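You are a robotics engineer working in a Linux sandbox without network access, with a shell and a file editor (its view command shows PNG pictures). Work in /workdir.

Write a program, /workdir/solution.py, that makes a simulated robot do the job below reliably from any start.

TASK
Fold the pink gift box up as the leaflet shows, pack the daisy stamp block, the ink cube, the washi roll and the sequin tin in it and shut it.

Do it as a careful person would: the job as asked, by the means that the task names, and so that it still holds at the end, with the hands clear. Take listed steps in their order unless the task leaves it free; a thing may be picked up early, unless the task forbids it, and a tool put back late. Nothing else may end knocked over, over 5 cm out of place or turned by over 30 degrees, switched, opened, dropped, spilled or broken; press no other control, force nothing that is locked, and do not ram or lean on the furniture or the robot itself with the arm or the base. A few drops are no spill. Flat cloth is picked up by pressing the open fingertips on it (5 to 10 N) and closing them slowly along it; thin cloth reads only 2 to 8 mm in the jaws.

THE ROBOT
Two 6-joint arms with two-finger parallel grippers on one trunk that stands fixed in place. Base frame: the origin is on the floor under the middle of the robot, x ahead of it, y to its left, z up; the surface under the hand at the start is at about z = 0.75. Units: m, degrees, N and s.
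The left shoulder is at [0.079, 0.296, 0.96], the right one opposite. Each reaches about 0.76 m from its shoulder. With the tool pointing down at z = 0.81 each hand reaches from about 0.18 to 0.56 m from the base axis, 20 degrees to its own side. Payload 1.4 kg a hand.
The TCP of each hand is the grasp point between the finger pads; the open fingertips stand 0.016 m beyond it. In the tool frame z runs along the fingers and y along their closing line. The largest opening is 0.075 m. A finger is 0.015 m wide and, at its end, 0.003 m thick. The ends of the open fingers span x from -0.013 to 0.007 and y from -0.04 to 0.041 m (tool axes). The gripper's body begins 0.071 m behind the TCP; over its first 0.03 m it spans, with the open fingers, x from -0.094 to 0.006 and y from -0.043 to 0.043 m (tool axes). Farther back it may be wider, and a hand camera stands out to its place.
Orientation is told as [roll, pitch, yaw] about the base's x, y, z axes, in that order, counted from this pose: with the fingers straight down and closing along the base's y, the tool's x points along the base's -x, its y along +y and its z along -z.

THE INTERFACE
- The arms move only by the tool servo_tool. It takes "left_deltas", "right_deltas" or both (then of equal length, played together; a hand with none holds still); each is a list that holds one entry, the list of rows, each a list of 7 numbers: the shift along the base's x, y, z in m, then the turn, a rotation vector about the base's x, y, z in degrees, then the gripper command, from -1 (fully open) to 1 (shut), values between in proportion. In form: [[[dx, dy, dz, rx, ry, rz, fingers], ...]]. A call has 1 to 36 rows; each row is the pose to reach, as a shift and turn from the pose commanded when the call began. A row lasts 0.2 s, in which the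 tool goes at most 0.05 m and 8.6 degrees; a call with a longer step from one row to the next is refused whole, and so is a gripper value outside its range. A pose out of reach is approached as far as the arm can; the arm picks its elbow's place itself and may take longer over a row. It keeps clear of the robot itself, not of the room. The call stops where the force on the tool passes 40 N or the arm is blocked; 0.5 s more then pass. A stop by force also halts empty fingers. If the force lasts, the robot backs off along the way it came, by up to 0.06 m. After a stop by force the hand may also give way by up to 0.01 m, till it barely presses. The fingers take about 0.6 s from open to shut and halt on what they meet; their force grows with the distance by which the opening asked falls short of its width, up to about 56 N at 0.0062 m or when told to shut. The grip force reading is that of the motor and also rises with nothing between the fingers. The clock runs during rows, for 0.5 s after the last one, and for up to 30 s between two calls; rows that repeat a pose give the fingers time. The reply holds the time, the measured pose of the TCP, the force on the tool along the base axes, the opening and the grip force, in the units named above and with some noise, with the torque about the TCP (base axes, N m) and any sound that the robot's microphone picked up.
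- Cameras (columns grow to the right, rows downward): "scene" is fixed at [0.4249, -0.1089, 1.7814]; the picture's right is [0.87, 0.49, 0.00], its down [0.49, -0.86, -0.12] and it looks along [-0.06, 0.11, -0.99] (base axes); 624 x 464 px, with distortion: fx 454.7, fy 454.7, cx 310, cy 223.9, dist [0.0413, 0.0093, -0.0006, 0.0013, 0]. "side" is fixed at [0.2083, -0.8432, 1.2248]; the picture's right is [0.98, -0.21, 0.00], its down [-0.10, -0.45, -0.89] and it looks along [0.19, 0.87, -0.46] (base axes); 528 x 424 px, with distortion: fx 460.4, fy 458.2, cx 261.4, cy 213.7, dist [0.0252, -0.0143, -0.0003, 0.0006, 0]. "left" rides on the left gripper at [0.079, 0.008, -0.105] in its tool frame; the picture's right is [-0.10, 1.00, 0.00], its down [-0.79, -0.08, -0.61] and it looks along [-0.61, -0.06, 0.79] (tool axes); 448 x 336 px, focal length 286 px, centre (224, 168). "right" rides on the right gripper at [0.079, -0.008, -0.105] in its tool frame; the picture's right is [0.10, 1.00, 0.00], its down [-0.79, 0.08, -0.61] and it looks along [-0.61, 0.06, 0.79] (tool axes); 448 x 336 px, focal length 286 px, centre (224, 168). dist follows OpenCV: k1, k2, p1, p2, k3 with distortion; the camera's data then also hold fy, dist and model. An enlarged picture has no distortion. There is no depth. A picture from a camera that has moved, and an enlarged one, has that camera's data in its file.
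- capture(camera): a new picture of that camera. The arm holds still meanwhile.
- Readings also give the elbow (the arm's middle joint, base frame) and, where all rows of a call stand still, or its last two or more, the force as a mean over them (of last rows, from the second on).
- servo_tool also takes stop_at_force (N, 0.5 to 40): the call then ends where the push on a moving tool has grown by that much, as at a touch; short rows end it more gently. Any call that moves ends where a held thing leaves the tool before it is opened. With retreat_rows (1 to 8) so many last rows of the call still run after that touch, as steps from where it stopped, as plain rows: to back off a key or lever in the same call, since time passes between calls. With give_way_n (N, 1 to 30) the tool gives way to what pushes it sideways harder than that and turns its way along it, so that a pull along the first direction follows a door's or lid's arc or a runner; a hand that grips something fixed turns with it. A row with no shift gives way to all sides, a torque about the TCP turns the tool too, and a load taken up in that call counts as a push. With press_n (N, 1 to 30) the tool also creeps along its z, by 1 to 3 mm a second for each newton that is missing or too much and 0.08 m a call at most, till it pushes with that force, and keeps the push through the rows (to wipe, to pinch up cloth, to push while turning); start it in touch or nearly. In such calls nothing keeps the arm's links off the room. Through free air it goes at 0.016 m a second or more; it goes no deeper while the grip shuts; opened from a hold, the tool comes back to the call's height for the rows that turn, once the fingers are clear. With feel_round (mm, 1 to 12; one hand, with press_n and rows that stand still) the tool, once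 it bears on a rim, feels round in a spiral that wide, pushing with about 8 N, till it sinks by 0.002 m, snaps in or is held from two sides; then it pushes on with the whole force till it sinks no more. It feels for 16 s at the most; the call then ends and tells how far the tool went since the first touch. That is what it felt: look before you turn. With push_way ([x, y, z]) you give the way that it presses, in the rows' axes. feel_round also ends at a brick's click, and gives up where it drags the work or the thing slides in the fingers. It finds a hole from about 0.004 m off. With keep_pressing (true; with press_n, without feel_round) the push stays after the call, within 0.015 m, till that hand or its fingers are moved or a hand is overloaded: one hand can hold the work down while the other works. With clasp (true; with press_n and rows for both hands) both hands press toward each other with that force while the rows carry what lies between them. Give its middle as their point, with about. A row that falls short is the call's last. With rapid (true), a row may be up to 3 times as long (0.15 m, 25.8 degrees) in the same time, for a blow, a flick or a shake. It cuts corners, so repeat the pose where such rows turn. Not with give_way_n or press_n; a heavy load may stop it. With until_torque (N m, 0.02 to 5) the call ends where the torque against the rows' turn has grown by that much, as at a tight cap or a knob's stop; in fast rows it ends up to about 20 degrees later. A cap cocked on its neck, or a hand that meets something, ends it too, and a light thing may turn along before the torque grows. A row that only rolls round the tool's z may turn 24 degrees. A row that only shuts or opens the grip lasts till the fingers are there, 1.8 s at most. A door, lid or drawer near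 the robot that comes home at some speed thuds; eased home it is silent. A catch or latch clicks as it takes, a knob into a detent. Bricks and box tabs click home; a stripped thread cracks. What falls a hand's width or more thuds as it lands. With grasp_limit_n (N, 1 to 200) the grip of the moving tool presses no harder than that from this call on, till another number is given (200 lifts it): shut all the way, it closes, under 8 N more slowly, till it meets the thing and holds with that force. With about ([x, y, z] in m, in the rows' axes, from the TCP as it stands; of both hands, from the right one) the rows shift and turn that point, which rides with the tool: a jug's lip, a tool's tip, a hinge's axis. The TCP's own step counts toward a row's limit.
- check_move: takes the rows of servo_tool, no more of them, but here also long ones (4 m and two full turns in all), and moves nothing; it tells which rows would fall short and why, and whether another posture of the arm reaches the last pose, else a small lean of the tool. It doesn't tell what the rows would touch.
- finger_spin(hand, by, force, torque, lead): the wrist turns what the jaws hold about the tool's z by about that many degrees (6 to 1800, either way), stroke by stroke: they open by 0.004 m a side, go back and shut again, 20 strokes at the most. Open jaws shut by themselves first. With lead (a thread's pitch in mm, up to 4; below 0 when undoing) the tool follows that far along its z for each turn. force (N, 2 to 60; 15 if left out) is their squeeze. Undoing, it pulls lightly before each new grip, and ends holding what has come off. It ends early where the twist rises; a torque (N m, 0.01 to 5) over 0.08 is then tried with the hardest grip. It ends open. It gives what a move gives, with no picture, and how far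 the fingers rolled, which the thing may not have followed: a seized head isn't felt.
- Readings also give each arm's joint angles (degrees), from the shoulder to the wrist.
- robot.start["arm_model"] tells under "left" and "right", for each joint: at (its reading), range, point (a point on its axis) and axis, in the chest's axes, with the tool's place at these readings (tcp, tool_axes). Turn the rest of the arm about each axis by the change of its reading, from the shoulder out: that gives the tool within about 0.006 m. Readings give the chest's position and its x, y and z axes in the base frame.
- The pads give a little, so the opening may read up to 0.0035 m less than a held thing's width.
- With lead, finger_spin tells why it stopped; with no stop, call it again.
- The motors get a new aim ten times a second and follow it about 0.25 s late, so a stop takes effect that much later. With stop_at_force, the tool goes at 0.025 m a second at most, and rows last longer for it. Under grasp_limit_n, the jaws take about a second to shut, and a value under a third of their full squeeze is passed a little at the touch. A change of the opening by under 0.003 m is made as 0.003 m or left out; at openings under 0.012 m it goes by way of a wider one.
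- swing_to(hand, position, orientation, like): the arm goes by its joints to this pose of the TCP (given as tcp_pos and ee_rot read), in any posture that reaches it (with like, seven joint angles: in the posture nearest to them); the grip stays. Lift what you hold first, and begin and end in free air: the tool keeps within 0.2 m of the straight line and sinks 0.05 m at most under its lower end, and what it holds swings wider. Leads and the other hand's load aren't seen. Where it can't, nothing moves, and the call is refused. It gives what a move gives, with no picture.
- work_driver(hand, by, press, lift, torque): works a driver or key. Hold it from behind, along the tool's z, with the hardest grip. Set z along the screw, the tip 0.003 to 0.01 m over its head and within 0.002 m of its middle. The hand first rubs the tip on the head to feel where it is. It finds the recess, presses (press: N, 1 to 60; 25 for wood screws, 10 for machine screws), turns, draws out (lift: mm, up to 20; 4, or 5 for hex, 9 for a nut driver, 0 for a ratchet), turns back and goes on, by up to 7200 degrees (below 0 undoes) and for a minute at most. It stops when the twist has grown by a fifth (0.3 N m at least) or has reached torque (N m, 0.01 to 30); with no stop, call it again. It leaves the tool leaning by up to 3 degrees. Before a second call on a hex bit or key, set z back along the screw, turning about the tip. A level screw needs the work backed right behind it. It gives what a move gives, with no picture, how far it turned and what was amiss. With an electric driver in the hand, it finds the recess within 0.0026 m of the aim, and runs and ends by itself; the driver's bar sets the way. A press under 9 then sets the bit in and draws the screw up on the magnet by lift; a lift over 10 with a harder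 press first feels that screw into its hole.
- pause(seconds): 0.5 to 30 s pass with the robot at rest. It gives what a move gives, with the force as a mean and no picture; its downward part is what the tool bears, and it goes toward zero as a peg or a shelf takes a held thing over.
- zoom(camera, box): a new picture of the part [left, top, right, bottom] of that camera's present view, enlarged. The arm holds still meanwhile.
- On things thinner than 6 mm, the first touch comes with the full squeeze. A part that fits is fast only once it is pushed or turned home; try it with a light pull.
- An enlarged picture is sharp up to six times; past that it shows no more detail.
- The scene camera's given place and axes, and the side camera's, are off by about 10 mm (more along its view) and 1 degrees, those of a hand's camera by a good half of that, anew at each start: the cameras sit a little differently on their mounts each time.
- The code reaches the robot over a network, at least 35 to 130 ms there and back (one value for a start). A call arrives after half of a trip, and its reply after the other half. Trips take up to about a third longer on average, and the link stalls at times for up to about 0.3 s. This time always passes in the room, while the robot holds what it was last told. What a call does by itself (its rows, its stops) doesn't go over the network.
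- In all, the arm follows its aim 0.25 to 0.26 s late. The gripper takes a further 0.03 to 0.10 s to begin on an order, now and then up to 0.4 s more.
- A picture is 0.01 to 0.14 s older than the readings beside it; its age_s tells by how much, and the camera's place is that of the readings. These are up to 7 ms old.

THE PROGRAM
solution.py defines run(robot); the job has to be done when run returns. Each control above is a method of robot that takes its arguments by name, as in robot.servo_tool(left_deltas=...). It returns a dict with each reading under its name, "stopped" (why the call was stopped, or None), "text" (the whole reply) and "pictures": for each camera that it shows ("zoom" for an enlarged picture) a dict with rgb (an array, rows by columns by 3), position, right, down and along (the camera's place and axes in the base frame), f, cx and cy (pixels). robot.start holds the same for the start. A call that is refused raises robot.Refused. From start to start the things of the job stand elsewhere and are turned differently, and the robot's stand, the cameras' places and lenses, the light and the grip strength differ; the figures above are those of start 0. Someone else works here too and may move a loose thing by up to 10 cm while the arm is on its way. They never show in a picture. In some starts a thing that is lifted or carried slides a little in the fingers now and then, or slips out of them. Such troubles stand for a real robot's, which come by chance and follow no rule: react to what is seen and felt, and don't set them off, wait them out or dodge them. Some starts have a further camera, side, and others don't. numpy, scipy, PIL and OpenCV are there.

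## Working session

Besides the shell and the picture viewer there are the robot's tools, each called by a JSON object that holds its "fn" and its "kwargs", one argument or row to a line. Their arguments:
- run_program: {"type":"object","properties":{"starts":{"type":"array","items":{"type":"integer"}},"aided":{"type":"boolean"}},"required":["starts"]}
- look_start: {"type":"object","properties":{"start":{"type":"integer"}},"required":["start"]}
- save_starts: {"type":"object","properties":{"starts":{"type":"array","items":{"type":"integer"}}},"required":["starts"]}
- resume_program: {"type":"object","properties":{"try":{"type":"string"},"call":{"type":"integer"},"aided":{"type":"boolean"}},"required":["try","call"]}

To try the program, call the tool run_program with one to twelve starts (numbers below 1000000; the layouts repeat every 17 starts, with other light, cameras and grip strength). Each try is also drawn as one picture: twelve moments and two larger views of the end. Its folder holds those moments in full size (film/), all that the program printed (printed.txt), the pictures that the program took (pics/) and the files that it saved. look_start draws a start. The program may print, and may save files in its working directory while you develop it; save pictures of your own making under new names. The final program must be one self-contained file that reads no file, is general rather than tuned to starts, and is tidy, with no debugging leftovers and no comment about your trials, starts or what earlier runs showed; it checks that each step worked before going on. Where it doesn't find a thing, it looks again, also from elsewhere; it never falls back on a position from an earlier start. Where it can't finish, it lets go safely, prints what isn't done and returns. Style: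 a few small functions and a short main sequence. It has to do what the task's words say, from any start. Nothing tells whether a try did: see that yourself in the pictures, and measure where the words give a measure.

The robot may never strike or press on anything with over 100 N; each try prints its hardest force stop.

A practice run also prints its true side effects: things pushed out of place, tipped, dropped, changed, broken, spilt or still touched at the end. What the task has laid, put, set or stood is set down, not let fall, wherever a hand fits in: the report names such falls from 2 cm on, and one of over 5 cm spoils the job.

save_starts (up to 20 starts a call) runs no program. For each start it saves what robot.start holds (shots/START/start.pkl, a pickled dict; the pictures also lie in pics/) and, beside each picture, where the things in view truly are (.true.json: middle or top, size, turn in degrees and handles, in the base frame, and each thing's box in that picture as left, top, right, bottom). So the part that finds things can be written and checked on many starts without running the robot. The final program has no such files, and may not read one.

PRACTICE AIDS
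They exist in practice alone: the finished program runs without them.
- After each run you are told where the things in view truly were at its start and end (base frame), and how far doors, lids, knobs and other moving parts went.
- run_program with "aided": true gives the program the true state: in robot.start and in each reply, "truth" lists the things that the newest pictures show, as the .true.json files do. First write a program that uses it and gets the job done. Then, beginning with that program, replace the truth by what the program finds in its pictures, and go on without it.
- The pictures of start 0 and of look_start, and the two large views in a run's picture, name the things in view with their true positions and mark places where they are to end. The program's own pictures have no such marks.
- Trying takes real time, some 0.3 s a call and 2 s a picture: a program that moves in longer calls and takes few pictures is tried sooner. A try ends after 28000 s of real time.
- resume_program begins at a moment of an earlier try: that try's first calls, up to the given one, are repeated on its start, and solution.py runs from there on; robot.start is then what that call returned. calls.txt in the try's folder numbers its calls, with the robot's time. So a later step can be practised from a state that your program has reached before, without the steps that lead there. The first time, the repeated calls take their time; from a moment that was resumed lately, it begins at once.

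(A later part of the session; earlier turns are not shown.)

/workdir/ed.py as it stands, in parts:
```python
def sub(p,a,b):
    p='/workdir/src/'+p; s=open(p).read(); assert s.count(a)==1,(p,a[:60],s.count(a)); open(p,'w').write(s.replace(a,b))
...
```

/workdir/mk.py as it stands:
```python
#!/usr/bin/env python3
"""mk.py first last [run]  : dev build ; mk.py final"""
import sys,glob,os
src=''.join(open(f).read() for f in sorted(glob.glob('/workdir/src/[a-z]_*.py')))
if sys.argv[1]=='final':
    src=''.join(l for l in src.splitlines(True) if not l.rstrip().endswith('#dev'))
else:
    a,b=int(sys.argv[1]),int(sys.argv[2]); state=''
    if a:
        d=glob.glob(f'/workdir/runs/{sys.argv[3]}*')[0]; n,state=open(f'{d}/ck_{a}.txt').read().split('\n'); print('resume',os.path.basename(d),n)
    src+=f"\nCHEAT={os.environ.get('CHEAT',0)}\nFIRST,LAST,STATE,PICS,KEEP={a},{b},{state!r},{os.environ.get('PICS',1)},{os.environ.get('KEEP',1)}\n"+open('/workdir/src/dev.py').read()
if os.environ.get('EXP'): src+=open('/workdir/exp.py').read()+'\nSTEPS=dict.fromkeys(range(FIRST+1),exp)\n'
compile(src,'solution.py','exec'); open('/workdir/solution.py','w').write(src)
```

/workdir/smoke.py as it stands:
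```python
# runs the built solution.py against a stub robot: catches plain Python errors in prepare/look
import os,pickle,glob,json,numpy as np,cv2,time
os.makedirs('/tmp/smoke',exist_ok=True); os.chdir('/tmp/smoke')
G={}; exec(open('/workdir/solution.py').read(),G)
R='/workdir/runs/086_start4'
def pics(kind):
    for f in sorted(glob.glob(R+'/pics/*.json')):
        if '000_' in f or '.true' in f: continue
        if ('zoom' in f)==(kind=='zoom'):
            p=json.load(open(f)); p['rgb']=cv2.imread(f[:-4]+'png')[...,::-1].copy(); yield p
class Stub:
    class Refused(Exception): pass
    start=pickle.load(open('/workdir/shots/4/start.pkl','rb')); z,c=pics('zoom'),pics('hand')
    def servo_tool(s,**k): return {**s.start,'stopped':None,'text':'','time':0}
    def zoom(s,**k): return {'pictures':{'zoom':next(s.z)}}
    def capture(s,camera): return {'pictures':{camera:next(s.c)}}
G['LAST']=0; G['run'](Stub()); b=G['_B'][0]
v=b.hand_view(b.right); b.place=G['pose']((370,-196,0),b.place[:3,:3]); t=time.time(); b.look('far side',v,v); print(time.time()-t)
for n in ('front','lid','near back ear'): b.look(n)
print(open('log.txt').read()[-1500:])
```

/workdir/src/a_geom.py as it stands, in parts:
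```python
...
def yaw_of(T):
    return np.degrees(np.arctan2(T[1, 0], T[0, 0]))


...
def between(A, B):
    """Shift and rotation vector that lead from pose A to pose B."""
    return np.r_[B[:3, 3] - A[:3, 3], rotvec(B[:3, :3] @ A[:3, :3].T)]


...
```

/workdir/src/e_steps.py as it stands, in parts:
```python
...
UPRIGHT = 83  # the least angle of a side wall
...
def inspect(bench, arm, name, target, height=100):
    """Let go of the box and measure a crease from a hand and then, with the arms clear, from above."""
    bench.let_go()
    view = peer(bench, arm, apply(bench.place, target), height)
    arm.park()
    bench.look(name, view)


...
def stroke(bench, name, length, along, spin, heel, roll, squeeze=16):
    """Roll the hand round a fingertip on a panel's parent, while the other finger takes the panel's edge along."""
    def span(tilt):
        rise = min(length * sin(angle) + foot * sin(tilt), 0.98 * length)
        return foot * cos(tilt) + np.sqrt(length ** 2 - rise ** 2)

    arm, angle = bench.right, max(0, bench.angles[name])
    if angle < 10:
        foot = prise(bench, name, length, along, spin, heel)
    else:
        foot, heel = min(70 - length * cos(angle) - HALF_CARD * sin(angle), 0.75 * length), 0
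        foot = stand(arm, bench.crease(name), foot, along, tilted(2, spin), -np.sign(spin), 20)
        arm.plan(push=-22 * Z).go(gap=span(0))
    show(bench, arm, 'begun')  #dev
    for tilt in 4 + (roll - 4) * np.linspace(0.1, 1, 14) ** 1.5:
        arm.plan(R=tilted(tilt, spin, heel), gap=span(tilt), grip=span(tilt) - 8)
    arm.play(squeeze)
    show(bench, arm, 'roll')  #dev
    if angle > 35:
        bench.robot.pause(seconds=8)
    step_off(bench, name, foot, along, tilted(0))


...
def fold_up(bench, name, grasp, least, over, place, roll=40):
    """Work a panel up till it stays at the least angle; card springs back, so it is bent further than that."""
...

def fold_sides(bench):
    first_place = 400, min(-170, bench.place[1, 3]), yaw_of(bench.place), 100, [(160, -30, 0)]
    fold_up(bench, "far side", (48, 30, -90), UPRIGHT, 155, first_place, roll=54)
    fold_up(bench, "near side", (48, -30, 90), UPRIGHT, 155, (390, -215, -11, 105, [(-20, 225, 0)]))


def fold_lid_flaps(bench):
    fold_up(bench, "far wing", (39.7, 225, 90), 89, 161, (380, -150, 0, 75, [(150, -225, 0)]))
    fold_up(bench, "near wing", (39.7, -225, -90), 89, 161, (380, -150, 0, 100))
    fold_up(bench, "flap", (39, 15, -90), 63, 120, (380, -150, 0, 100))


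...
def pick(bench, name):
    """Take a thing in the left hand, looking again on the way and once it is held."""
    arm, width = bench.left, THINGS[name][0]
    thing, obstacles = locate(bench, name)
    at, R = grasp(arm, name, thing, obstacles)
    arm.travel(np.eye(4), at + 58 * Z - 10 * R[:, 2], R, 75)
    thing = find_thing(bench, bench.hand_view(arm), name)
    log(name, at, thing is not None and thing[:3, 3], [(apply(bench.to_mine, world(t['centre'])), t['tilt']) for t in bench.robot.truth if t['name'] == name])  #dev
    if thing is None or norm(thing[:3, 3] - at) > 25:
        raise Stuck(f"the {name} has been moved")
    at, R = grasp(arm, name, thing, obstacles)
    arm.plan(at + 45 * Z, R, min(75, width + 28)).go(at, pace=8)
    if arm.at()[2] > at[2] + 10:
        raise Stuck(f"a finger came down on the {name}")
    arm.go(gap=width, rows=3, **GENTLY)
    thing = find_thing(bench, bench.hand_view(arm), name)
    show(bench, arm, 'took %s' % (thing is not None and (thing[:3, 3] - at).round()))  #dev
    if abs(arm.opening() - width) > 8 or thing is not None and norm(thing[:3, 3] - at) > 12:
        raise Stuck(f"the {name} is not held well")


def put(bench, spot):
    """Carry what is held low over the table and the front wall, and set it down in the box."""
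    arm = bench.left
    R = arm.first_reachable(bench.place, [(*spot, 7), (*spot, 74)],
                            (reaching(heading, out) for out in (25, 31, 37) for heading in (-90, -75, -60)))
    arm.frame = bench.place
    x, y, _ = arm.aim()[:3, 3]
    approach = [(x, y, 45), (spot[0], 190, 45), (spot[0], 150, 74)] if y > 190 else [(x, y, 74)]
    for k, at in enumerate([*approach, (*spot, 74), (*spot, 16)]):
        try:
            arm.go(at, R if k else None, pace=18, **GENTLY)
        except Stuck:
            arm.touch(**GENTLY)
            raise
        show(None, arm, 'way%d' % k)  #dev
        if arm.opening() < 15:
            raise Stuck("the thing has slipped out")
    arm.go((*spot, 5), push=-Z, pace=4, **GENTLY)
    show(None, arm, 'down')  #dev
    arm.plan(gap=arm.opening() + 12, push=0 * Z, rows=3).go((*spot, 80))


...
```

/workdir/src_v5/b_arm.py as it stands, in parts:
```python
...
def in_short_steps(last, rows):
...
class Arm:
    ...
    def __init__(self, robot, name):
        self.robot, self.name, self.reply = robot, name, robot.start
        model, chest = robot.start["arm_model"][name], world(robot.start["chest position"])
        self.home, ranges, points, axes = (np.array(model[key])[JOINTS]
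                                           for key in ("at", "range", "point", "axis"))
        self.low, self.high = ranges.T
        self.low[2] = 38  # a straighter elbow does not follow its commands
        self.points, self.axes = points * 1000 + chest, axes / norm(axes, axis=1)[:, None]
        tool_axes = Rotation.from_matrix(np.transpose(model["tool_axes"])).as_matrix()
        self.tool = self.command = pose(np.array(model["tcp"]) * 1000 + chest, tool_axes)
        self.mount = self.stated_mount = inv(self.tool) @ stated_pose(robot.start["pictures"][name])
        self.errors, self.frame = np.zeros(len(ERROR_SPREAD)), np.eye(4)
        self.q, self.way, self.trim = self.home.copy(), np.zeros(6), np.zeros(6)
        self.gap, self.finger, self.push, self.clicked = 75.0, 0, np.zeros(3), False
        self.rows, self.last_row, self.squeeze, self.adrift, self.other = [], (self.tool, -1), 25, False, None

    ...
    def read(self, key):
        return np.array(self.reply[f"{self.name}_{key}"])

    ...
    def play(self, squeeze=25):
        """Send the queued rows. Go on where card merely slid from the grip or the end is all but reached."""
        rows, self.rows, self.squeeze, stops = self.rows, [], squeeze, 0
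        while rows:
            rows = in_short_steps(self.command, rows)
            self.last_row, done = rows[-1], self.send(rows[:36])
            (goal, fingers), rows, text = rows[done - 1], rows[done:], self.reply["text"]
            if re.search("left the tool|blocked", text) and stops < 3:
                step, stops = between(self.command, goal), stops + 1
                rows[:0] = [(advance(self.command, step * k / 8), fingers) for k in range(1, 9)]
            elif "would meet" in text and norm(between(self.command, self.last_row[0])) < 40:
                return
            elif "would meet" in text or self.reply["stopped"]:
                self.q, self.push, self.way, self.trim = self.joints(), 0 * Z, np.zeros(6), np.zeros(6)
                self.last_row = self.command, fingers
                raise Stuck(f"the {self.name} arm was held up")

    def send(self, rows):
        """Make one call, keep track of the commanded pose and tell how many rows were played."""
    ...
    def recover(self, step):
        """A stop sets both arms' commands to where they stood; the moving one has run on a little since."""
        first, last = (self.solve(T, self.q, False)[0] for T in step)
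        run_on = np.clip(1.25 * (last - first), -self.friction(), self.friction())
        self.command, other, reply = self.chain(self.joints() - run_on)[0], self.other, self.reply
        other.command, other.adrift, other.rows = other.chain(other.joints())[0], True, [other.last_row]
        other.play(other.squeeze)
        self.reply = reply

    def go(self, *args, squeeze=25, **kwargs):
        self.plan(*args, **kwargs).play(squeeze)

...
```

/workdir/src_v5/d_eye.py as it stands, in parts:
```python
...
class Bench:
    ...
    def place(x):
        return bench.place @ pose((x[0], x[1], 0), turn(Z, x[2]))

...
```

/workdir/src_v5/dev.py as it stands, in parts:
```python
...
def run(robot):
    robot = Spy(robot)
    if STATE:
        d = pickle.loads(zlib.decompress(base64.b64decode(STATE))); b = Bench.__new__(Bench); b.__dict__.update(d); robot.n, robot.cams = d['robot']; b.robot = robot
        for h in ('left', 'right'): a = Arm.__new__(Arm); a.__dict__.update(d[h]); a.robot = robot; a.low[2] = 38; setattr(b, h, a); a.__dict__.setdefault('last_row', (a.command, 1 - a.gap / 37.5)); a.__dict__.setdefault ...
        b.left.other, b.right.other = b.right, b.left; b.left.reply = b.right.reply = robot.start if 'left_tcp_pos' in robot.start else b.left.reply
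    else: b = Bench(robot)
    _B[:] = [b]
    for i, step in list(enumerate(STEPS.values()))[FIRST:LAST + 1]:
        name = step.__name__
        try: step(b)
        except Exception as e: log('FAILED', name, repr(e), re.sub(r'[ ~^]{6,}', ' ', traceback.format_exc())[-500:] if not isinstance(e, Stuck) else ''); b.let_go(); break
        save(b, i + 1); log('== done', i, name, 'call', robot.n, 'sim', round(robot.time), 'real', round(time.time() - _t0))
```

```bash
cd /workdir && cat runs/096_start20/log.txt | sed -n '/done 0/,/done 1/p' | cut -c1-170 | sed -n 24,40p; cat runs/096_start20/calls.txt | sed -n '125,150p' | cut -c1-100 | grep -v servo_tool
```

```text
clamp r [ 25 -30   1] e [ 6 -1  4] F [-2 -1 24] Ty-0.8 o69/12 box [1 0 0 0 0] fs:86
begun r [ 25 -31   1] e [ 6 -3  4] F [-3  0 24] Ty-1.0 o69/14 box [1 0 0 0 0] ns:10
TEXT ['stopped in row 14 (right hand): the held thing left the tool; the commanded pose is now the measured one']
TEXT ['stopped in row 1 (right hand): the held thing left the tool; the commanded pose is now the measured one']
roll r [-46 -38  -3] e [-65 -10   0] F [-13  -3  15] Ty0.0 o54/0 box [-58  -4  11   4  13] fs:30 ns:26
  look#8 [ 454. -254.] -12.3 sc 356 off [0 0 1 0 0] ns 26(25.6) base -0(?) #cam 
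goal 469 -255 -11
  look#9 [ 462. -255.] -10.9 sc 273 off [0 0 1 1 0]  #cam 
begun r [ 31 -30   2] e [ 1 -1  1] F [-2  1 23] Ty-0.9 o75/0 box [0 0 0 1 0] fs:73
roll r [ 19 -30   9] e [-11  -1   8] F [ 0  0 25] Ty0.0 o50/7 box [-1  0  0  1  0] fbe:-8 ns:88
  look#10 [ 461. -255.] -10.9 sc 347 off [0 0 1 1 0] ns 43(42.5) base -0(?) #cam 
goal 469 -255 -11
begun r [ 36 -31   1] e [ 1 -1  1] F [ 0  0 22] Ty-0.8 o71/0 box [0 0 0 1 0] ns:42
roll r [ 31 -31   6] e [-4 -2  5] F [-1  0 25] Ty-0.2 o27/0 box [0 0 0 1 0] ns:126
  look#11 [ 460. -255.] -10.7 sc 296 off [0 0 1 0 0] ns 73(74.3) base 0(?) #cam 
goal 469 -255 -11
over 155 r [ 47 -30   7] e [-9  0  6] F [ 4  1 26] Ty0.4 o33/4 box [0 0 0 0 0] nbe:-17 nfe:-17 ns:143
128 254.0 s capture
129 254.0 s zoom
149 291.6 s capture
```

```bash
cd /workdir && awk '/^[0-9]+ (left|right)/{p=($1>=142 && $1<=147)} p' runs/096_start20/rows.txt | cut -c1-170
```

```text
142 right 280.0 stopped in row 14 (right hand): the held thing left the tool; the commanded pose is now the measured one 
 [[  1.9   0.3   0.4   0.3   0.5   0.1  -0.7]
 [  6.2   0.4   0.3   0.6   1.    0.2  -0.7]
 [ 11.5   0.4   0.1   1.    1.5   0.4  -0.7]
 [ 17.7   0.4  -0.4   1.4   2.1   0.7  -0.7]
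 [ 24.8   0.2  -1.2   1.9   2.7   1.   -0.7]
 [ 32.7  -0.   -2.5   2.4   3.4   1.3  -0.6]
 [ 41.2  -0.4  -4.4   2.9   4.2   1.7  -0.6]
 [ 50.2  -1.   -6.9   3.5   4.9   2.2  -0.6]
 [ 59.7  -1.7 -10.2   4.1   5.8   2.7  -0.6]
 [ 69.4  -2.6 -14.3   4.7   6.6   3.3  -0.6]
 [ 79.2  -3.7 -19.2   5.3   7.6   4.   -0.6]
 [ 88.8  -5.  -25.    6.    8.6   4.6  -0.5]
 [ 98.2  -6.4 -31.8   6.7   9.7   5.4  -0.5]
 [107.   -7.9 -39.6   7.4  10.9   6.1  -0.5]] 
 [0.3536, -0.2592, 0.7798] [38.4, 0.6, 77.0] [8.7, 56.7, 0.0, 79.6, 80.2, 77.2, -72.4] [1.0, 0.4, 1.1]
143 left 280.5 stopped in row 1 (right hand): the held thing left the tool; the commanded pose is now the measured one 
 [[-1.7 -0.3  2.   0.3  0.1  0.3 -1. ]] 
 [0.2432, 0.5224, 0.9929] [0.5, -4.1, 51.0] [-50.4, 9.4, 0.0, 90.9, 75.6, 90.5, 0.7] [-0.4, 0.0, -0.7]
144 right 282.0 None 
 [[-15.3   4.7 -11.1  -0.5  -6.3  -0.5  -0.6]
 [-30.6   9.3 -22.3  -1.  -12.5  -1.1  -0.6]
 [-46.   14.  -33.4  -1.5 -18.8  -1.6  -0.6]
 [-61.3  18.7 -44.5  -2.  -25.   -2.2  -0.6]] 
 [0.2737, -0.2464, 0.7414] [19.0, -1.3, 75.3] [15.9, 33.7, 0.0, 126.0, 36.2, 79.4, -61.1] [-0.4, -0.6, 2.9]
145 left 284.1 None 
 [[-0.5 -0.1  0.6  0.1  0.   0.1 -1. ]
 [-0.9 -0.2  1.1  0.2  0.1  0.2 -1. ]
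 [-1.4 -0.3  1.7  0.3  0.1  0.2 -1. ]
 [-1.9 -0.4  2.2  0.3  0.1  0.3 -1. ]
 [-2.4 -0.5  2.8  0.4  0.2  0.4 -1. ]
 [-2.8 -0.6  3.4  0.5  0.2  0.5 -1. ]
 [-3.3 -0.7  3.9  0.6  0.2  0.6 -1. ]
 [-3.8 -0.8  4.5  0.7  0.3  0.7 -1. ]] 
 [0.2428, 0.5227, 0.9934] [0.5, -4.1, 51.1] [-50.4, 9.3, 0.0, 90.9, 75.7, 90.6, 0.7] [1.2, 0.7, -0.3]
146 right 286.3 None 
 [[ 13.4  -1.   -4.9   0.9   1.4   0.8  -0.5]
 [ 26.7  -2.   -9.9   1.8   2.7   1.5  -0.5]
 [ 40.1  -3.  -14.8   2.8   4.1   2.3  -0.5]
 [ 53.5  -3.9 -19.8   3.7   5.5   3.1  -0.5]
 [ 66.9  -4.9 -24.7   4.6   6.8   3.8  -0.5]
 [ 80.2  -5.9 -29.7   5.5   8.2   4.6  -0.5]
 [ 93.6  -6.9 -34.6   6.4   9.6   5.4  -0.5]
 [107.   -7.9 -39.6   7.4  10.9   6.1  -0.5]] 
 [0.298, -0.2529, 0.7665] [50.8, 1.6, 77.0] [9.7, 60.5, 0.0, 86.0, 82.3, 73.6, -74.0] [-13.8, -0.1, 14.7]
147 right 288.4 None 
 [[ -6.1  -1.7  10.7  -0.8   1.9  -0.4  -0.4]
 [-14.8  -3.3  22.3  -1.6   4.4  -0.9  -0.4]
 [-23.3  -4.9  34.4  -2.4   7.   -1.4  -0.4]
 [-31.7  -6.4  46.9  -3.2   9.5  -1.9  -0.4]
 [-28.7  -2.3  57.   -3.3   7.2  -2.3  -0.6]
 [-33.4  -0.6  61.8  -3.9   7.9  -2.9  -0.7]
 [-37.5  -0.5  66.3  -4.1   8.5  -3.   -0.9]
 [-41.5  -0.3  70.8  -4.3   9.1  -3.1  -1. ]] 
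 [0.3283, -0.2496, 0.7871] [42.6, 0.5, 74.8] [9.4, 54.8, 0.0, 84.3, 80.8, 74.0, -71.1] [-0.3, 1.1, 4.5]
```

```bash
cd /workdir && python3 - <<'E'
exec(open('/workdir/ed.py').read())
f='b_arm.py'
sub(f,"self.rows, self.last_row, self.squeeze, self.adrift, self.other = [], (self.tool, -1), 25, False, None","self.rows, self.at_rest, self.squeeze, self.adrift, self.other = [], [], 25, False, None")
sub(f,'''            rows = in_short_steps(self.command, rows)
            self.last_row, done = rows[-1], self.send(rows[:36])
''','''            rows, self.at_rest = in_short_steps(self.command, rows), []
            done, self.at_rest = self.send(rows[:36]), rows[-1:]
''')
sub(f,"norm(between(self.command, self.last_row[0]))","norm(between(self.command, self.at_rest[0][0]))")
sub(f,"self.last_row = self.command, fingers","self.at_rest = [(self.command, fingers)]")
sub(f,"True, [other.last_row]","True, other.at_rest")
sub('dev.py',"a.__dict__.setdefault('last_row', (a.command, 1 - a.gap / 37.5))","a.__dict__.setdefault('at_rest', [(a.command, 1 - a.gap / 37.5)])")
f='e_steps.py'
span(f,'def fold_sides','def fold_lid_flaps','''def fold_sides(bench):
    first_place = 400, min(-170, bench.place[1, 3]), yaw_of(bench.place), 100, [(160, -30, 0)]
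    second_place = 390, -215, -11, 105, [(-20, 225, 0)]
    fold_up(bench, "far side", (48, 30, -90), UPRIGHT, 155, first_place, roll=54)
    fold_up(bench, "near side", (48, -30, 90), UPRIGHT, 155, second_place)
    inspect(bench, bench.right, "far side", 70 * X)
    fold_up(bench, "far side", (48, 30, -90), UPRIGHT - 3, 155, second_place)


''')
s=open('src/e_steps.py').read().replace('(*spot, 74)','(*spot, 76)').replace('150, 74)','150, 76)').replace('(x, y, 74)','(x, y, 76)').replace("go((*spot, 80))","go((*spot, 80))"); open('src/e_steps.py','w').write(s)
E
for s in 23 29; do ./lg.sh 096_start$s | sed -n '/done 5/,/done 6/p' | grep -B2 -A3 "not held" | cut -c1-170; done; grep -l "stopped in row 1 " runs/096*/log.txt; sed -n 300,352p src/d_eye.py
```

```text
daisy stamp block [355. 235.3 11. ] [356.1 234.3 9. ] [(array([354. , 236.6, 18.5]), 0)]
took [-15. 7. -2.] l [357 234 13] e [1 0 2] F [-1 1 7] o45/14  flap:65 lid:-0
NOTE the daisy stamp block is not held well
daisy stamp block [355. 235.3 11. ] [356.6 234.7 9. ] [(array([354. , 236.6, 18.5]), 0)]
took [-15. 7. -2.] l [358 235 13] e [1 0 2] F [-2 0 5] o45/13  
NOTE the daisy stamp block is not held well
daisy stamp block [356.7 236.4 11. ] [357.8 235.2 9. ] [(array([356. , 237.5, 18.5]), 0)]
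took False l [358 234 13] e [ 0 -1 2] F [-1 -1 6] o45/14  
down l [-42 -34 6] e [-4 4 1] F [-1 3 4] o45/15  back:34
daisy stamp block [411.6 112.5 11. ] [412.9 111.4 9. ] [(array([410.4, 113.4, 18.5]), 0)]
took [-12. 3. -2.] l [415 112 12] e [2 1 1] F [-1 0 3] o45/13  flap:66 lid:-0
NOTE the daisy stamp block is not held well
daisy stamp block [412.3 112. 11. ] [412.6 110.8 9. ] [(array([411.4, 112.4, 18.5]), 0)]
took [-12. 2. -2.] l [414 110 12] e [ 1 -1 1] F [0 0 4] o45/11  
down l [-41 -34 3] e [-3 4 -2] F [-1 1 5] o45/12  back:33
--
ink cube [426.3 193.1 11. ] [428.9 191.5 9. ] [(array([426.2, 193.4, 18.5]), 0)]
took [-14. -55. -2.] l [430 191 12] e [ 1 -1 1] F [1 2 3] o0/41  
NOTE the ink cube is not held well
ink cube [414.4 136.3 11. ] [415.9 135. 9. ] [(array([413.4, 136.4, 18.5]), 0)]
took False l [416 135 11] e [0 0 0] F [-1 0 4] o34/15  
down l [ 39 -32 6] e [-3 2 1] F [-1 2 3] o34/15  
runs/096_start19/log.txt
runs/096_start20/log.txt
runs/096_start24/log.txt
runs/096_start28/log.txt
runs/096_start29/log.txt
runs/096_start30/log.txt
runs/096_start32/log.txt

def colour_mask(view, name):
    logs = np.log(cv2.GaussianBlur(np.float32(view.rgb), (0, 0), 0.8) + 8)
    ratios = logs[..., :2] - logs[..., 1:]

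    def commonest(colour):
        lit = ratios[view.clear > 0]
        for spread in (0.12, 0.08, 0.06, 0.04, 0.04):
            colour = np.median([colour, *lit[norm(lit - colour, axis=1) < spread][::20]], axis=0)
        return colour

    ratios -= commonest((0.05, 0.09))
    ratios *= np.clip(norm(COLOURS["board"]) / norm(commonest(COLOURS["board"])), 0.8, 1.3)
    nearest = np.argmin([norm(ratios - colour, axis=2) for colour in COLOURS.values()], 0)
    return np.float32(nearest == list(COLOURS).index(name))


def find_thing(bench, view, name):
    """The pose of a thing's foot, or None where it is not seen whole."""
    width, depth = THINGS[name]
    mask = colour_mask(view, name)
    cell = cv2.blur(from_above(view, mask, BOARD + HEIGHT), (width // CELL,) * 2).argmax()
    patch = (GRID[:121, :121] - GRID[60, 60]) / CELL + GRID.reshape(-1, 3)[cell]
    patch[..., 2] = BOARD if inside(cv2.convexHull(bench.board)[:, 0], patch[60])[60] else HALF_CARD
    foot = np.ones(patch.shape[:2], np.uint8)
    for height in (HEIGHT, HEIGHT - depth):
        seen = cv2.blur(from_above(view, mask, height, patch), (3, 3)) > 0.5
        seen = cv2.morphologyEx(np.uint8(seen), cv2.MORPH_CLOSE, np.ones((9, 9)))
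        outlines = cv2.findContours(seen, cv2.RETR_EXTERNAL, cv2.CHAIN_APPROX_NONE)[0]
        if not outlines:
            return None
        foot *= cv2.fillConvexPoly(0 * seen, cv2.convexHull(max(outlines, key=len)), 1)
    if not 0.45 < foot.sum() / width ** 2 < 1.35:
        return None
    points = patch[foot > 0]
    return pose(points.mean(0), turn(Z, cv2.minAreaRect(np.float32(points[:, :2]))[2]))


def find_room(bench):
    """Find the table's near edge and the board. Away from the robot, the table is free as far as the blank lies."""
    view, (x, y) = bench.scene_view(), bench.place[:2, 3]
    shade = np.log(from_above(view, np.float32(view.rgb[..., 1]), 0) + 10)[:, abs(GRID[0, :, 1] - y) < 350]
    steps, places = np.median(abs(shade[2:] - shade[:-2]), axis=1), GRID[1:-1, 0, 0]
    steps *= (x - 300 < places) & (places < x - 155)
    bench.edge = places[steps > 0.5 * steps.max()].max()
    bench.far = apply(bench.place, RIM)[:, 0].max()
    wood = np.uint8(cv2.blur(from_above(view, colour_mask(view, "board"), 8), (3, 3)) > 0.4)
    near = (GRID[..., 0] > bench.edge) & (norm(GRID - apply(bench.place, 300 * Y), axis=2) < 400)
    _, parts, stats, _ = cv2.connectedComponentsWithStats(wood * near)
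    if len(stats) < 2:
        raise Stuck("the board with the things was not found")
    bench.board = GRID[parts == 1 + stats[1:, cv2.CC_STAT_AREA].argmax()][:, :2]
    log('room', bench.edge, round(bench.far), len(bench.board), bench.board.mean(0), bench.board[bench.board[:, 1].argmin()])  #dev
```

```bash
cd /workdir && python3 - <<'E'
exec(open('/workdir/ed.py').read())
sub('e_steps.py',"norm(thing[:3, 3] - at) > 12:","norm(thing[:3, 3] - at) > 0.4 * width:")
E
PICS=0 ./mk.py 0 7 && python3 - < smoke.py 2>&1 | tail -5; python3 - 0 3 8 < dry17.py 2>&1 | tail -8; PICS=0 ./mk.py 0 7
```

```text
  look#3 [ 370. -196.] -39.1 sc 569 off None fs -1(?) #cam 
  look#4 [ 372. -197.] -39.2 sc 228 off None front 1(?) top 1(?) inner 1(?) #cam 
  look#5 [ 374. -198.] -39.2 sc 160 off None lid 92(?) back 86(?) flap 86(?) #cam 
  look#6 [ 373. -197.] -39.1 sc 118 off None nbe 20(?) ns 1(?) #cam 

Traceback (most recent call last):
  File "<stdin>", line 8, in <module>
TypeError: tilted() missing 1 required positional argument: 'spin'
```

```bash
cd /workdir && sed -i 's/step_off(bench, name, foot, along, tilted(0))/step_off(bench, name, foot, along, tilted(0, spin))/' src/e_steps.py && grep -n "tilted(" src/e_steps.py | grep -v spin; PICS=0 ./mk.py 0 7; python3 - 0 3 8 < dry17.py 2>&1 | tail -8 | cut -c1-200; PICS=0 ./mk.py 0 7; python3 -m pyflakes solution.py 2>&1 | head -3
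```

```text
109:    R = arm.first_reachable(bench.place, [at, at + 55 * Z], (tilted(-out, 90) for out in range(0, 30, 5)))
0 sweep_ear:far front ear ik 1
3 edge 350 [(450, -265, -21), (455, -255, -11), (400, -220, -11), (400, -220, -11), (400, -220, -11), (425, -150, 0), (450, -150, 0), (410, -150, 0)] stroke:far side ik 10; stroke:near side ik 4; lay_
8 edge 150 [(353, -228, -1), (388, -250, -11), (388, -250, -11), (377, -255, -11), (377, -255, -11), (345, -230, -11), (345, -230, -11), (363, -150, 0), (379, -150, 0)] sweep_ear:far front ear leaflet
python3.13: No module named pyflakes
```

{"fn": "run_program", "kwargs": {
  "starts": [17,18,19,20,21,22,25,27,31,32,37,42],
  "aided": true
}}

```text
start 17: the program ran to its end; ended at 1541 s after 685 calls; force stops 0; side effects: none; picture: runs/106_start17/film.png
truly, at the start (base frame, m): pink gift box middle [0.388, -0.09, 0.751], turned 160.0 degrees; daisy stamp block middle [0.505, 0.271, 0.768], turned -105.0 degrees; pink gift box inside top [0.387, -0.091, 0.753], turned 160.0 degrees; ink cube middle [0.478, 0.195, 0.768], turned -115.0 degrees; washi roll middle [0.42, 0.301, 0.768], turned 71.0 degrees; sequin tin middle [0.393, 0.225, 0.767], turned -99.0 degrees; pink gift box right side middle [0.275, -0.047, 0.751], turned to 0.0 degrees (shut 90.0, open 0.0); pink gift box right front ear middle [0.314, 0.058, 0.751], turned to -0.0 degrees (shut 90.0, open 0.0); pink gift box right back ear middle [0.236, -0.151, 0.751], turned to 0.0 degrees (shut 90.0, open 0.0); pink gift box front wall middle [0.426, 0.014, 0.751], turned to -0.0 degrees (shut 90.0, open 0.0); pink gift box wall top middle [0.436, 0.04, 0.751], turned to -0.0 degrees (shut 90.0, open 0.0); pink gift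 box inner wall middle [0.445, 0.065, 0.751], turned to 0.0 degrees (shut 90.0, open 0.0); pink gift box back wall middle [0.349, -0.193, 0.751], turned to -0.0 degrees (shut 90.0, open 0.0); order board middle [0.449, 0.248, 0.754], turned -109.0 degrees; pink gift box right lid wing middle [0.207, -0.257, 0.751], turned to 0.0 degrees (shut 90.0, open 0.0); pink gift box left side middle [0.501, -0.132, 0.751], turned to 0.0 degrees (shut 90.0, open 0.0)
truly, at the end (base frame, m): pink gift box middle [0.376, -0.154, 0.751], turned 179.0 degrees; daisy stamp block middle [0.334, -0.183, 0.763], turned -166.0 degrees; pink gift box inside top [0.376, -0.155, 0.753], turned 179.0 degrees; ink cube middle [0.416, -0.182, 0.763], turned -166.0 degrees; washi roll middle [0.337, -0.119, 0.763], turned -11.0 degrees; sequin tin middle [0.417, -0.127, 0.762], turned -141.0 degrees; pink gift box right back ear middle [0.305, -0.236, 0.776], turned to 89.4 degrees (shut 90.0, open 0.0); pink gift box back wall middle [0.375, -0.241, 0.776], turned to 87.7 degrees (shut 90.0, open 0.0); pink gift box left back ear middle [0.444, -0.239, 0.775], turned to 89.5 degrees (shut 90.0, open 0.0); order board middle [0.449, 0.247, 0.754], turned -109.0 degrees; pink gift box right lid wing middle [0.285, -0.156, 0.777], turned to 93.2 degrees (shut 90.0, open 0.0); pink gift box right side middle [0.28, -0.152, 0.776], turned to 89.6 degrees (shut 90.0, open 0.0); pink gift box lid middle [0.376, -0.161, 0.796], turned to 94.6 degrees (shut 90.0, open 0.0)
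truly, parts that move: pink gift box right side turns from 90 (shut) to 0 (open) degrees: 0 at the start, 0 to 144.5 on the way, 89.6 at the end; pink gift box right front ear turns from 90 (shut) to 0 (open) degrees: -0 at the start, -23.5 to 147.9 on the way, 89.6 at the end; pink gift box right back ear turns from 90 (shut) to 0 (open) degrees: 0 at the start, -23.5 to 145.4 on the way, 89.4 at the end; pink gift box front wall turns from 90 (shut) to 0 (open) degrees: -0 at the start, -0.1 to 90.9 on the way, 89.4 at the end; pink gift box wall top turns from 90 (shut) to 0 (open) degrees: -0 at the start, -0 to 98.2 on the way, 93.3 at the end; pink gift box inner wall turns from 90 (shut) to 0 (open) degrees: 0 at the start, 0 to 109.2 on the way, 85.9 at the end; pink gift box back wall turns from 90 (shut) to 0 (open) degrees: -0 at the start, -0.3 to 90.5 on the way, 87.7 at the end; pink gift box right lid wing turns from 90 (shut) to 0 (open) degrees: 0 at the start, 0 to 156.5 on the way, 93.2 at the end

start 18: the program ran to its end; ended at 1986 s after 899 calls; force stops 1, the hardest at 43 N; side effects: none; picture: runs/106_start18/film.png
truly, at the start (base frame, m): pink gift box middle [0.393, -0.133, 0.751], turned -165.0 degrees; daisy stamp block middle [0.547, 0.223, 0.768], turned -144.0 degrees; pink gift box inside top [0.393, -0.135, 0.753], turned -165.0 degrees; ink cube middle [0.478, 0.181, 0.768], turned -154.0 degrees; washi roll middle [0.5, 0.299, 0.768], turned 32.0 degrees; sequin tin middle [0.431, 0.257, 0.767], turned -138.0 degrees; pink gift box right front ear middle [0.247, -0.055, 0.751], turned to -0.0 degrees (shut 90.0, open 0.0); pink gift box right side middle [0.276, -0.164, 0.751], turned to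 0.0 degrees (shut 90.0, open 0.0); pink gift box front wall middle [0.364, -0.026, 0.751], turned to -0.0 degrees (shut 90.0, open 0.0); pink gift box wall top middle [0.357, 0.0, 0.751], turned to -0.0 degrees (shut 90.0, open 0.0); pink gift box inner wall middle [0.35, 0.026, 0.751], turned to 0.0 degrees (shut 90.0, open 0.0); pink gift box right back ear middle [0.304, -0.271, 0.751], turned to 0.0 degrees (shut 90.0, open 0.0); pink gift box left front ear middle [0.48, 0.006, 0.751], turned to -0.0 degrees (shut 90.0, open 0.0); pink gift box back wall middle [0.421, -0.24, 0.751], turned to -0.0 degrees (shut 90.0, open 0.0); pink gift box left side middle [0.509, -0.102, 0.751], turned to 0.0 degrees (shut 90.0, open 0.0); pink gift box left back ear middle [0.537, -0.209, 0.751], turned to 0.0 degrees (shut 90.0, open 0.0)
truly, at the end (base frame, m): pink gift box middle [0.384, -0.149, 0.751], turned -179.0 degrees; daisy stamp block middle [0.346, -0.183, 0.763], turned -178.0 degrees; pink gift box inside top [0.384, -0.151, 0.753], turned -179.0 degrees; ink cube middle [0.425, -0.178, 0.763], turned -148.0 degrees; washi roll middle [0.344, -0.121, 0.763], turned -40.0 degrees; sequin tin middle [0.423, -0.119, 0.762], turned 154.0 degrees; pink gift box right back ear middle [0.316, -0.234, 0.776], turned to 89.4 degrees (shut 90.0, open 0.0); pink gift box back wall middle [0.386, -0.237, 0.776], turned to 88.0 degrees (shut 90.0, open 0.0); pink gift box left back ear middle [0.455, -0.231, 0.776], turned to 89.4 degrees (shut 90.0, open 0.0); pink gift box right lid wing middle [0.293, -0.155, 0.778], turned to 93.6 degrees (shut 90.0, open 0.0); pink gift box right side middle [0.287, -0.151, 0.776], turned to 89.6 degrees (shut 90.0, open 0.0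); pink gift box lid middle [0.384, -0.156, 0.796], turned to 94.3 degrees (shut 90.0, open 0.0); order board middle [0.489, 0.24, 0.754], turned -148.0 degrees
truly, parts that move: pink gift box right front ear turns from 90 (shut) to 0 (open) degrees: -0 at the start, -12.6 to 146.5 on the way, 89.6 at the end; pink gift box right side turns from 90 (shut) to 0 (open) degrees: 0 at the start, 0 to 140.5 on the way, 89.6 at the end; pink gift box front wall turns from 90 (shut) to 0 (open) degrees: -0 at the start, -0.2 to 91.3 on the way, 89.4 at the end; pink gift box wall top turns from 90 (shut) to 0 (open) degrees: -0 at the start, -0.1 to 97.3 on the way, 90.9 at the end; pink gift box inner wall turns from 90 (shut) to 0 (open) degrees: 0 at the start, -0.2 to 110.9 on the way, 88.2 at the end; pink gift box right back ear turns from 90 (shut) to 0 (open) degrees: 0 at the start, -12.6 to 148.7 on the way, 89.4 at the end; pink gift box left front ear turns from 90 (shut) to 0 (open) degrees: -0 at the start, -16.5 to 146.5 on the way, 89.6 at the end; pink gift box back wall turns from 90 (shut) to 0 (open) degrees: -0 at the start, -0.2 to 90.5 on the way, 88 at the end

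start 19: the program ran to its end; ended at 1822 s after 845 calls; force stops 2, the hardest at 43 N; side effects: none; picture: runs/106_start19/film.png
truly, at the start (base frame, m): pink gift box middle [0.389, -0.09, 0.751], turned 149.0 degrees; daisy stamp block middle [0.49, 0.223, 0.768], turned -167.0 degrees; pink gift box inside top [0.388, -0.092, 0.753], turned 149.0 degrees; ink cube middle [0.411, 0.211, 0.768], turned -177.0 degrees; washi roll middle [0.476, 0.312, 0.768], turned 9.0 degrees; sequin tin middle [0.397, 0.3, 0.767], turned -161.0 degrees; pink gift box right side middle [0.286, -0.027, 0.751], turned to 0.0 degrees (shut 90.0, open 0.0); order board middle [0.443, 0.262, 0.754], turned -171.0 degrees; pink gift box right back ear middle [0.229, -0.122, 0.751], turned to 0.0 degrees (shut 90.0, open 0.0); pink gift box right front ear middle [0.345, 0.069, 0.751], turned to -0.0 degrees (shut 90.0, open 0.0); pink gift box back wall middle [0.331, -0.185, 0.751], turned to -0.0 degrees (shut 90.0, open 0.0); pink gift box front wall middle [0.447, 0.004, 0.751], turned to -0.0 degrees (shut 90.0, open 0.0); pink gift box wall top middle [0.461, 0.028, 0.751], turned to -0.0 degrees (shut 90.0, open 0.0); pink gift box inner wall middle [0.475, 0.051, 0.751], turned to -0.0 degrees (shut 90.0, open 0.0); pink gift box right lid wing middle [0.18, -0.22, 0.751], turned to 0.0 degrees (shut 90.0, open 0.0); pink gift box lid middle [0.276, -0.275, 0.751], turned to -0.0 degrees (shut 90.0, open 0.0)
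truly, at the end (base frame, m): pink gift box middle [0.394, -0.141, 0.751], turned -179.0 degrees; daisy stamp block middle [0.352, -0.176, 0.763], turned 92.0 degrees; pink gift box inside top [0.394, -0.143, 0.753], turned -179.0 degrees; ink cube middle [0.431, -0.17, 0.763], turned 107.0 degrees; washi roll middle [0.353, -0.114, 0.763], turned -70.0 degrees; sequin tin middle [0.43, -0.114, 0.762], turned 134.0 degrees; pink gift box right back ear middle [0.326, -0.226, 0.776], turned to 89.4 degrees (shut 90.0, open 0.0); pink gift box back wall middle [0.395, -0.229, 0.776], turned to 87.5 degrees (shut 90.0, open 0.0); order board middle [0.443, 0.262, 0.754], turned -171.0 degrees; pink gift box left back ear middle [0.465, -0.224, 0.776], turned to 89.4 degrees (shut 90.0, open 0.0); pink gift box right lid wing middle [0.303, -0.147, 0.778], turned to 93.9 degrees (shut 90.0, open 0.0); pink gift box right side middle [0.297, -0.143, 0.776], turned to 89.6 degrees (shut 90.0, open 0.0); pink gift box lid middle [0.394, -0.148, 0.796], turned to 94.8 degrees (shut 90.0, open 0.0)
truly, parts that move: pink gift box right side turns from 90 (shut) to 0 (open) degrees: 0 at the start, 0 to 140.2 on the way, 89.6 at the end; pink gift box right back ear turns from 90 (shut) to 0 (open) degrees: 0 at the start, -11.8 to 148.2 on the way, 89.4 at the end; pink gift box right front ear turns from 90 (shut) to 0 (open) degrees: -0 at the start, -11.8 to 146.6 on the way, 89.6 at the end; pink gift box back wall turns from 90 (shut) to 0 (open) degrees: -0 at the start, -0.2 to 90.5 on the way, 87.5 at the end; pink gift box front wall turns from 90 (shut) to 0 (open) degrees: -0 at the start, -0.1 to 91.2 on the way, 89.4 at the end; pink gift box wall top turns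 from 90 (shut) to 0 (open) degrees: -0 at the start, -0 to 97.3 on the way, 91.5 at the end; pink gift box inner wall turns from 90 (shut) to 0 (open) degrees: -0 at the start, -1.4 to 109 on the way, 87.6 at the end; pink gift box right lid wing turns from 90 (shut) to 0 (open) degrees: 0 at the start, 0 to 157.4 on the way, 93.9 at the end

start 20: the program ran to its end; ended at 1065 s after 524 calls; force stops 1, the hardest at 41 N; side effects: none; picture: runs/106_start20/film.png
truly, at the start (base frame, m): pink gift box middle [0.552, -0.21, 0.751], turned 159.0 degrees; daisy stamp block middle [0.492, 0.154, 0.768], turned -45.0 degrees; pink gift box inside top [0.551, -0.211, 0.753], turned 159.0 degrees; ink cube middle [0.544, 0.093, 0.768], turned -55.0 degrees; washi roll middle [0.424, 0.095, 0.768], turned 131.0 degrees; sequin tin middle [0.476, 0.034, 0.767], turned -39.0 degrees; pink gift box right side middle [0.439, -0.167, 0.751], turned to 0.0 degrees (shut 90.0, open 0.0); pink gift box right back ear middle [0.4, -0.27, 0.751], turned to 0.0 degrees (shut 90.0, open 0.0); pink gift box right front ear middle [0.48, -0.062, 0.751], turned to -0.0 degrees (shut 90.0, open 0.0); pink gift box right lid wing middle [0.37, -0.375, 0.751], turned to 0.0 degrees (shut 90.0, open 0.0); pink gift box back wall middle [0.513, -0.313, 0.751], turned to -0.0 degrees (shut 90.0, open 0.0); pink gift box front wall middle [0.592, -0.106, 0.751], turned to -0.0 degrees (shut 90.0, open 0.0); order board middle [0.484, 0.094, 0.754], turned -49.0 degrees; pink gift box wall top middle [0.601, -0.081, 0.751], turned to -0.0 degrees (shut 90.0, open 0.0); pink gift box inner wall middle [0.611, -0.056, 0.751], turned to 0.0 degrees (shut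 90.0, open 0.0); pink gift box lid middle [0.475, -0.412, 0.751], turned to 0.0 degrees (shut 90.0, open 0.0)
truly, at the end (base frame, m): pink gift box middle [0.403, -0.224, 0.751], turned 169.0 degrees; daisy stamp block middle [0.492, 0.154, 0.768], turned -45.0 degrees; pink gift box inside top [0.403, -0.225, 0.753], turned 169.0 degrees; ink cube middle [0.544, 0.093, 0.768], turned -55.0 degrees; washi roll middle [0.424, 0.095, 0.768], turned 131.0 degrees; sequin tin middle [0.476, 0.034, 0.767], turned -39.0 degrees; pink gift box lid flap middle [0.343, -0.535, 0.751], turned to 0.0 degrees (shut 90.0, open 0.0); pink gift box right lid wing middle [0.253, -0.418, 0.751], turned to -0.0 degrees (shut 90.0, open 0.0); pink gift box lid middle [0.362, -0.436, 0.751], turned to -0.0 degrees (shut 90.0, open 0.0); pink gift box right back ear middle [0.318, -0.292, 0.777], turned to 88.1 degrees (shut 90.0, open 0.0); pink gift box back wall middle [0.382, -0.332, 0.752], turned to 0.0 degrees (shut 90.0, open 0.0); pink gift box left lid wing middle [0.47, -0.46, 0.752], turned to 0.1 degrees (shut 90.0, open 0.0); pink gift box left back ear middle [0.457, -0.321, 0.777], turned to 85.6 degrees (shut 90.0, open 0.0); pink gift box right side middle [0.307, -0.205, 0.776], turned to 86.8 degrees (shut 90.0, open 0.0); pink gift box left side middle [0.499, -0.242, 0.776], turned to 87.0 degrees (shut 90.0, open 0.0)
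truly, parts that move: pink gift box right side turns from 90 (shut) to 0 (open) degrees: 0 at the start, 0 to 144.7 on the way, 86.8 at the end; pink gift box right back ear turns from 90 (shut) to 0 (open) degrees: 0 at the start, -24.2 to 148.7 on the way, 88.1 at the end; pink gift box right front ear turns from 90 (shut) to 0 (open) degrees: -0 at the start, -24.2 to 151.1 on the way, 88.1 at the end; pink gift box right lid wing turns from 90 (shut) to 0 (open) degrees: 0 at the start, 0 to 0 on the way, -0 at the end; pink gift box back wall turns from 90 (shut) to 0 (open) degrees: -0 at the start, -0.1 to 0.1 on the way, 0 at the end; pink gift box front wall turns from 90 (shut) to 0 (open) degrees: -0 at the start, -0.1 to 106.3 on the way, 49.4 at the end; pink gift box wall top turns from 90 (shut) to 0 (open) degrees: -0 at the start, -0 to 95.7 on the way, 55.9 at the end; pink gift box inner wall turns from 90 (shut) to 0 (open) degrees: 0 at the start, -2.4 to 15.4 on the way, 2 at the end

start 21: the program ran to its end; ended at 1624 s after 712 calls; force stops 0; side effects: none; picture: runs/106_start21/film.png
truly, at the start (base frame, m): pink gift box middle [0.431, -0.19, 0.751], turned 141.0 degrees; daisy stamp block middle [0.361, 0.151, 0.768], turned 20.0 degrees; pink gift box inside top [0.43, -0.191, 0.753], turned 141.0 degrees; ink cube middle [0.438, 0.173, 0.768], turned 10.0 degrees; washi roll middle [0.386, 0.065, 0.768], turned -164.0 degrees; sequin tin middle [0.463, 0.087, 0.767], turned 26.0 degrees; pink gift box right side middle [0.338, -0.113, 0.751], turned to 0.0 degrees (shut 90.0, open 0.0); pink gift box right back ear middle [0.268, -0.198, 0.751], turned to 0.0 degrees (shut 90.0, open 0.0); order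 board middle [0.412, 0.119, 0.754], turned 16.0 degrees; pink gift box back wall middle [0.361, -0.275, 0.751], turned to -0.0 degrees (shut 90.0, open 0.0); pink gift box right front ear middle [0.41, -0.026, 0.751], turned to -0.0 degrees (shut 90.0, open 0.0); pink gift box right lid wing middle [0.206, -0.289, 0.751], turned to 0.0 degrees (shut 90.0, open 0.0); pink gift box front wall middle [0.502, -0.104, 0.751], turned to -0.0 degrees (shut 90.0, open 0.0); pink gift box lid middle [0.294, -0.357, 0.751], turned to -0.0 degrees (shut 90.0, open 0.0); pink gift box wall top middle [0.519, -0.083, 0.751], turned to -0.0 degrees (shut 90.0, open 0.0); pink gift box inner wall middle [0.536, -0.062, 0.751], turned to -0.0 degrees (shut 90.0, open 0.0)
truly, at the end (base frame, m): pink gift box middle [0.384, -0.153, 0.751], turned -180.0 degrees; daisy stamp block middle [0.343, -0.174, 0.763], turned 0.0 degrees; pink gift box inside top [0.384, -0.155, 0.753], turned -180.0 degrees; ink cube middle [0.423, -0.183, 0.763], turned -59.0 degrees; washi roll middle [0.346, -0.109, 0.763], turned 162.0 degrees; sequin tin middle [0.423, -0.121, 0.762], turned -14.0 degrees; pink gift box right back ear middle [0.314, -0.237, 0.776], turned to 89.4 degrees (shut 90.0, open 0.0); pink gift box back wall middle [0.384, -0.241, 0.776], turned to 87.5 degrees (shut 90.0, open 0.0); pink gift box left back ear middle [0.454, -0.237, 0.776], turned to 89.4 degrees (shut 90.0, open 0.0); pink gift box right lid wing middle [0.293, -0.158, 0.778], turned to 94.5 degrees (shut 90.0, open 0.0); pink gift box right side middle [0.287, -0.154, 0.776], turned to 89.6 degrees (shut 90.0, open 0.0)
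truly, parts that move: pink gift box right side turns from 90 (shut) to 0 (open) degrees: 0 at the start, 0 to 143.5 on the way, 89.6 at the end; pink gift box right back ear turns from 90 (shut) to 0 (open) degrees: 0 at the start, -20.7 to 147.8 on the way, 89.4 at the end; pink gift box back wall turns from 90 (shut) to 0 (open) degrees: -0 at the start, -0.2 to 90.5 on the way, 87.5 at the end; pink gift box right front ear turns from 90 (shut) to 0 (open) degrees: -0 at the start, -20.7 to 139.9 on the way, 89.6 at the end; pink gift box right lid wing turns from 90 (shut) to 0 (open) degrees: 0 at the start, 0 to 158.1 on the way, 94.5 at the end; pink gift box front wall turns from 90 (shut) to 0 (open) degrees: -0 at the start, -0.2 to 91.1 on the way, 89.4 at the end; pink gift box lid turns from 90 (shut) to 0 (open) degrees: -0 at the start, -0.5 to 94.8 on the way, 94.8 at the end; pink gift box wall top turns from 90 (shut) to 0 (open) degrees: -0 at the start, -0 to 97.2 on the way, 91.1 at the end

start 22: the program ran to its end; ended at 1689 s after 763 calls; force stops 0; side effects: none; picture: runs/106_start22/film.png
truly, at the start (base frame, m): pink gift box middle [0.486, -0.207, 0.751], turned 171.0 degrees; daisy stamp block middle [0.509, 0.186, 0.768], turned 39.0 degrees; pink gift box inside top [0.486, -0.208, 0.753], turned 171.0 degrees; ink cube middle [0.574, 0.232, 0.768], turned 29.0 degrees; washi roll middle [0.561, 0.112, 0.768], turned -145.0 degrees; sequin tin middle [0.626, 0.159, 0.767], turned 45.0 degrees; pink gift box right front ear middle [0.384, -0.077, 0.751], turned to -0.0 degrees (shut 90.0, open 0.0); pink gift box right side middle [0.367, -0.188, 0.751], turned to 0.0 degrees (shut 90.0, open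 0.0); pink gift box front wall middle [0.503, -0.097, 0.751], turned to -0.0 degrees (shut 90.0, open 0.0); pink gift box right back ear middle [0.35, -0.297, 0.751], turned to 0.0 degrees (shut 90.0, open 0.0); pink gift box wall top middle [0.507, -0.07, 0.751], turned to -0.0 degrees (shut 90.0, open 0.0); pink gift box inner wall middle [0.511, -0.043, 0.751], turned to 0.0 degrees (shut 90.0, open 0.0); pink gift box back wall middle [0.469, -0.316, 0.751], turned to -0.0 degrees (shut 90.0, open 0.0); pink gift box right lid wing middle [0.344, -0.407, 0.751], turned to 0.0 degrees (shut 90.0, open 0.0); pink gift box left front ear middle [0.622, -0.113, 0.751], turned to -0.0 degrees (shut 90.0, open 0.0); pink gift box left side middle [0.605, -0.225, 0.751], turned to 0.0 degrees (shut 90.0, open 0.0)
truly, at the end (base frame, m): pink gift box middle [0.386, -0.153, 0.751], turned -178.0 degrees; daisy stamp block middle [0.348, -0.184, 0.763], turned 18.0 degrees; pink gift box inside top [0.386, -0.154, 0.753], turned -178.0 degrees; ink cube middle [0.43, -0.181, 0.763], turned 18.0 degrees; washi roll middle [0.347, -0.122, 0.763], turned 158.0 degrees; sequin tin middle [0.426, -0.125, 0.762], turned 6.0 degrees; pink gift box right back ear middle [0.32, -0.239, 0.776], turned to 89.4 degrees (shut 90.0, open 0.0); pink gift box back wall middle [0.389, -0.24, 0.776], turned to 87.5 degrees (shut 90.0, open 0.0); pink gift box left back ear middle [0.458, -0.233, 0.775], turned to 89.5 degrees (shut 90.0, open 0.0); pink gift box right lid wing middle [0.296, -0.161, 0.778], turned to 94.3 degrees (shut 90.0, open 0.0); pink gift box right side middle [0.29, -0.156, 0.776], turned to 89.7 degrees (shut 90.0, open 0.0); pink gift box lid middle [0.386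, -0.16, 0.796], turned to 94.8 degrees (shut 90.0, open 0.0)
truly, parts that move: pink gift box right front ear turns from 90 (shut) to 0 (open) degrees: -0 at the start, -24.7 to 144.2 on the way, 89.6 at the end; pink gift box right side turns from 90 (shut) to 0 (open) degrees: 0 at the start, 0 to 144.9 on the way, 89.7 at the end; pink gift box front wall turns from 90 (shut) to 0 (open) degrees: -0 at the start, -0.1 to 90.8 on the way, 89.4 at the end; pink gift box right back ear turns from 90 (shut) to 0 (open) degrees: 0 at the start, -24.7 to 148.7 on the way, 89.4 at the end; pink gift box wall top turns from 90 (shut) to 0 (open) degrees: -0 at the start, -0.3 to 98.6 on the way, 92.7 at the end; pink gift box inner wall turns from 90 (shut) to 0 (open) degrees: 0 at the start, -0.2 to 109.2 on the way, 86.5 at the end; pink gift box back wall turns from 90 (shut) to 0 (open) degrees: -0 at the start, -0.2 to 90.5 on the way, 87.5 at the end; pink gift box right lid wing turns from 90 (shut) to 0 (open) degrees: 0 at the start, 0 to 158.1 on the way, 94.3 at the end

start 25: the program ran to its end; ended at 1586 s after 704 calls; force stops 0; side effects: none; picture: runs/106_start25/film.png
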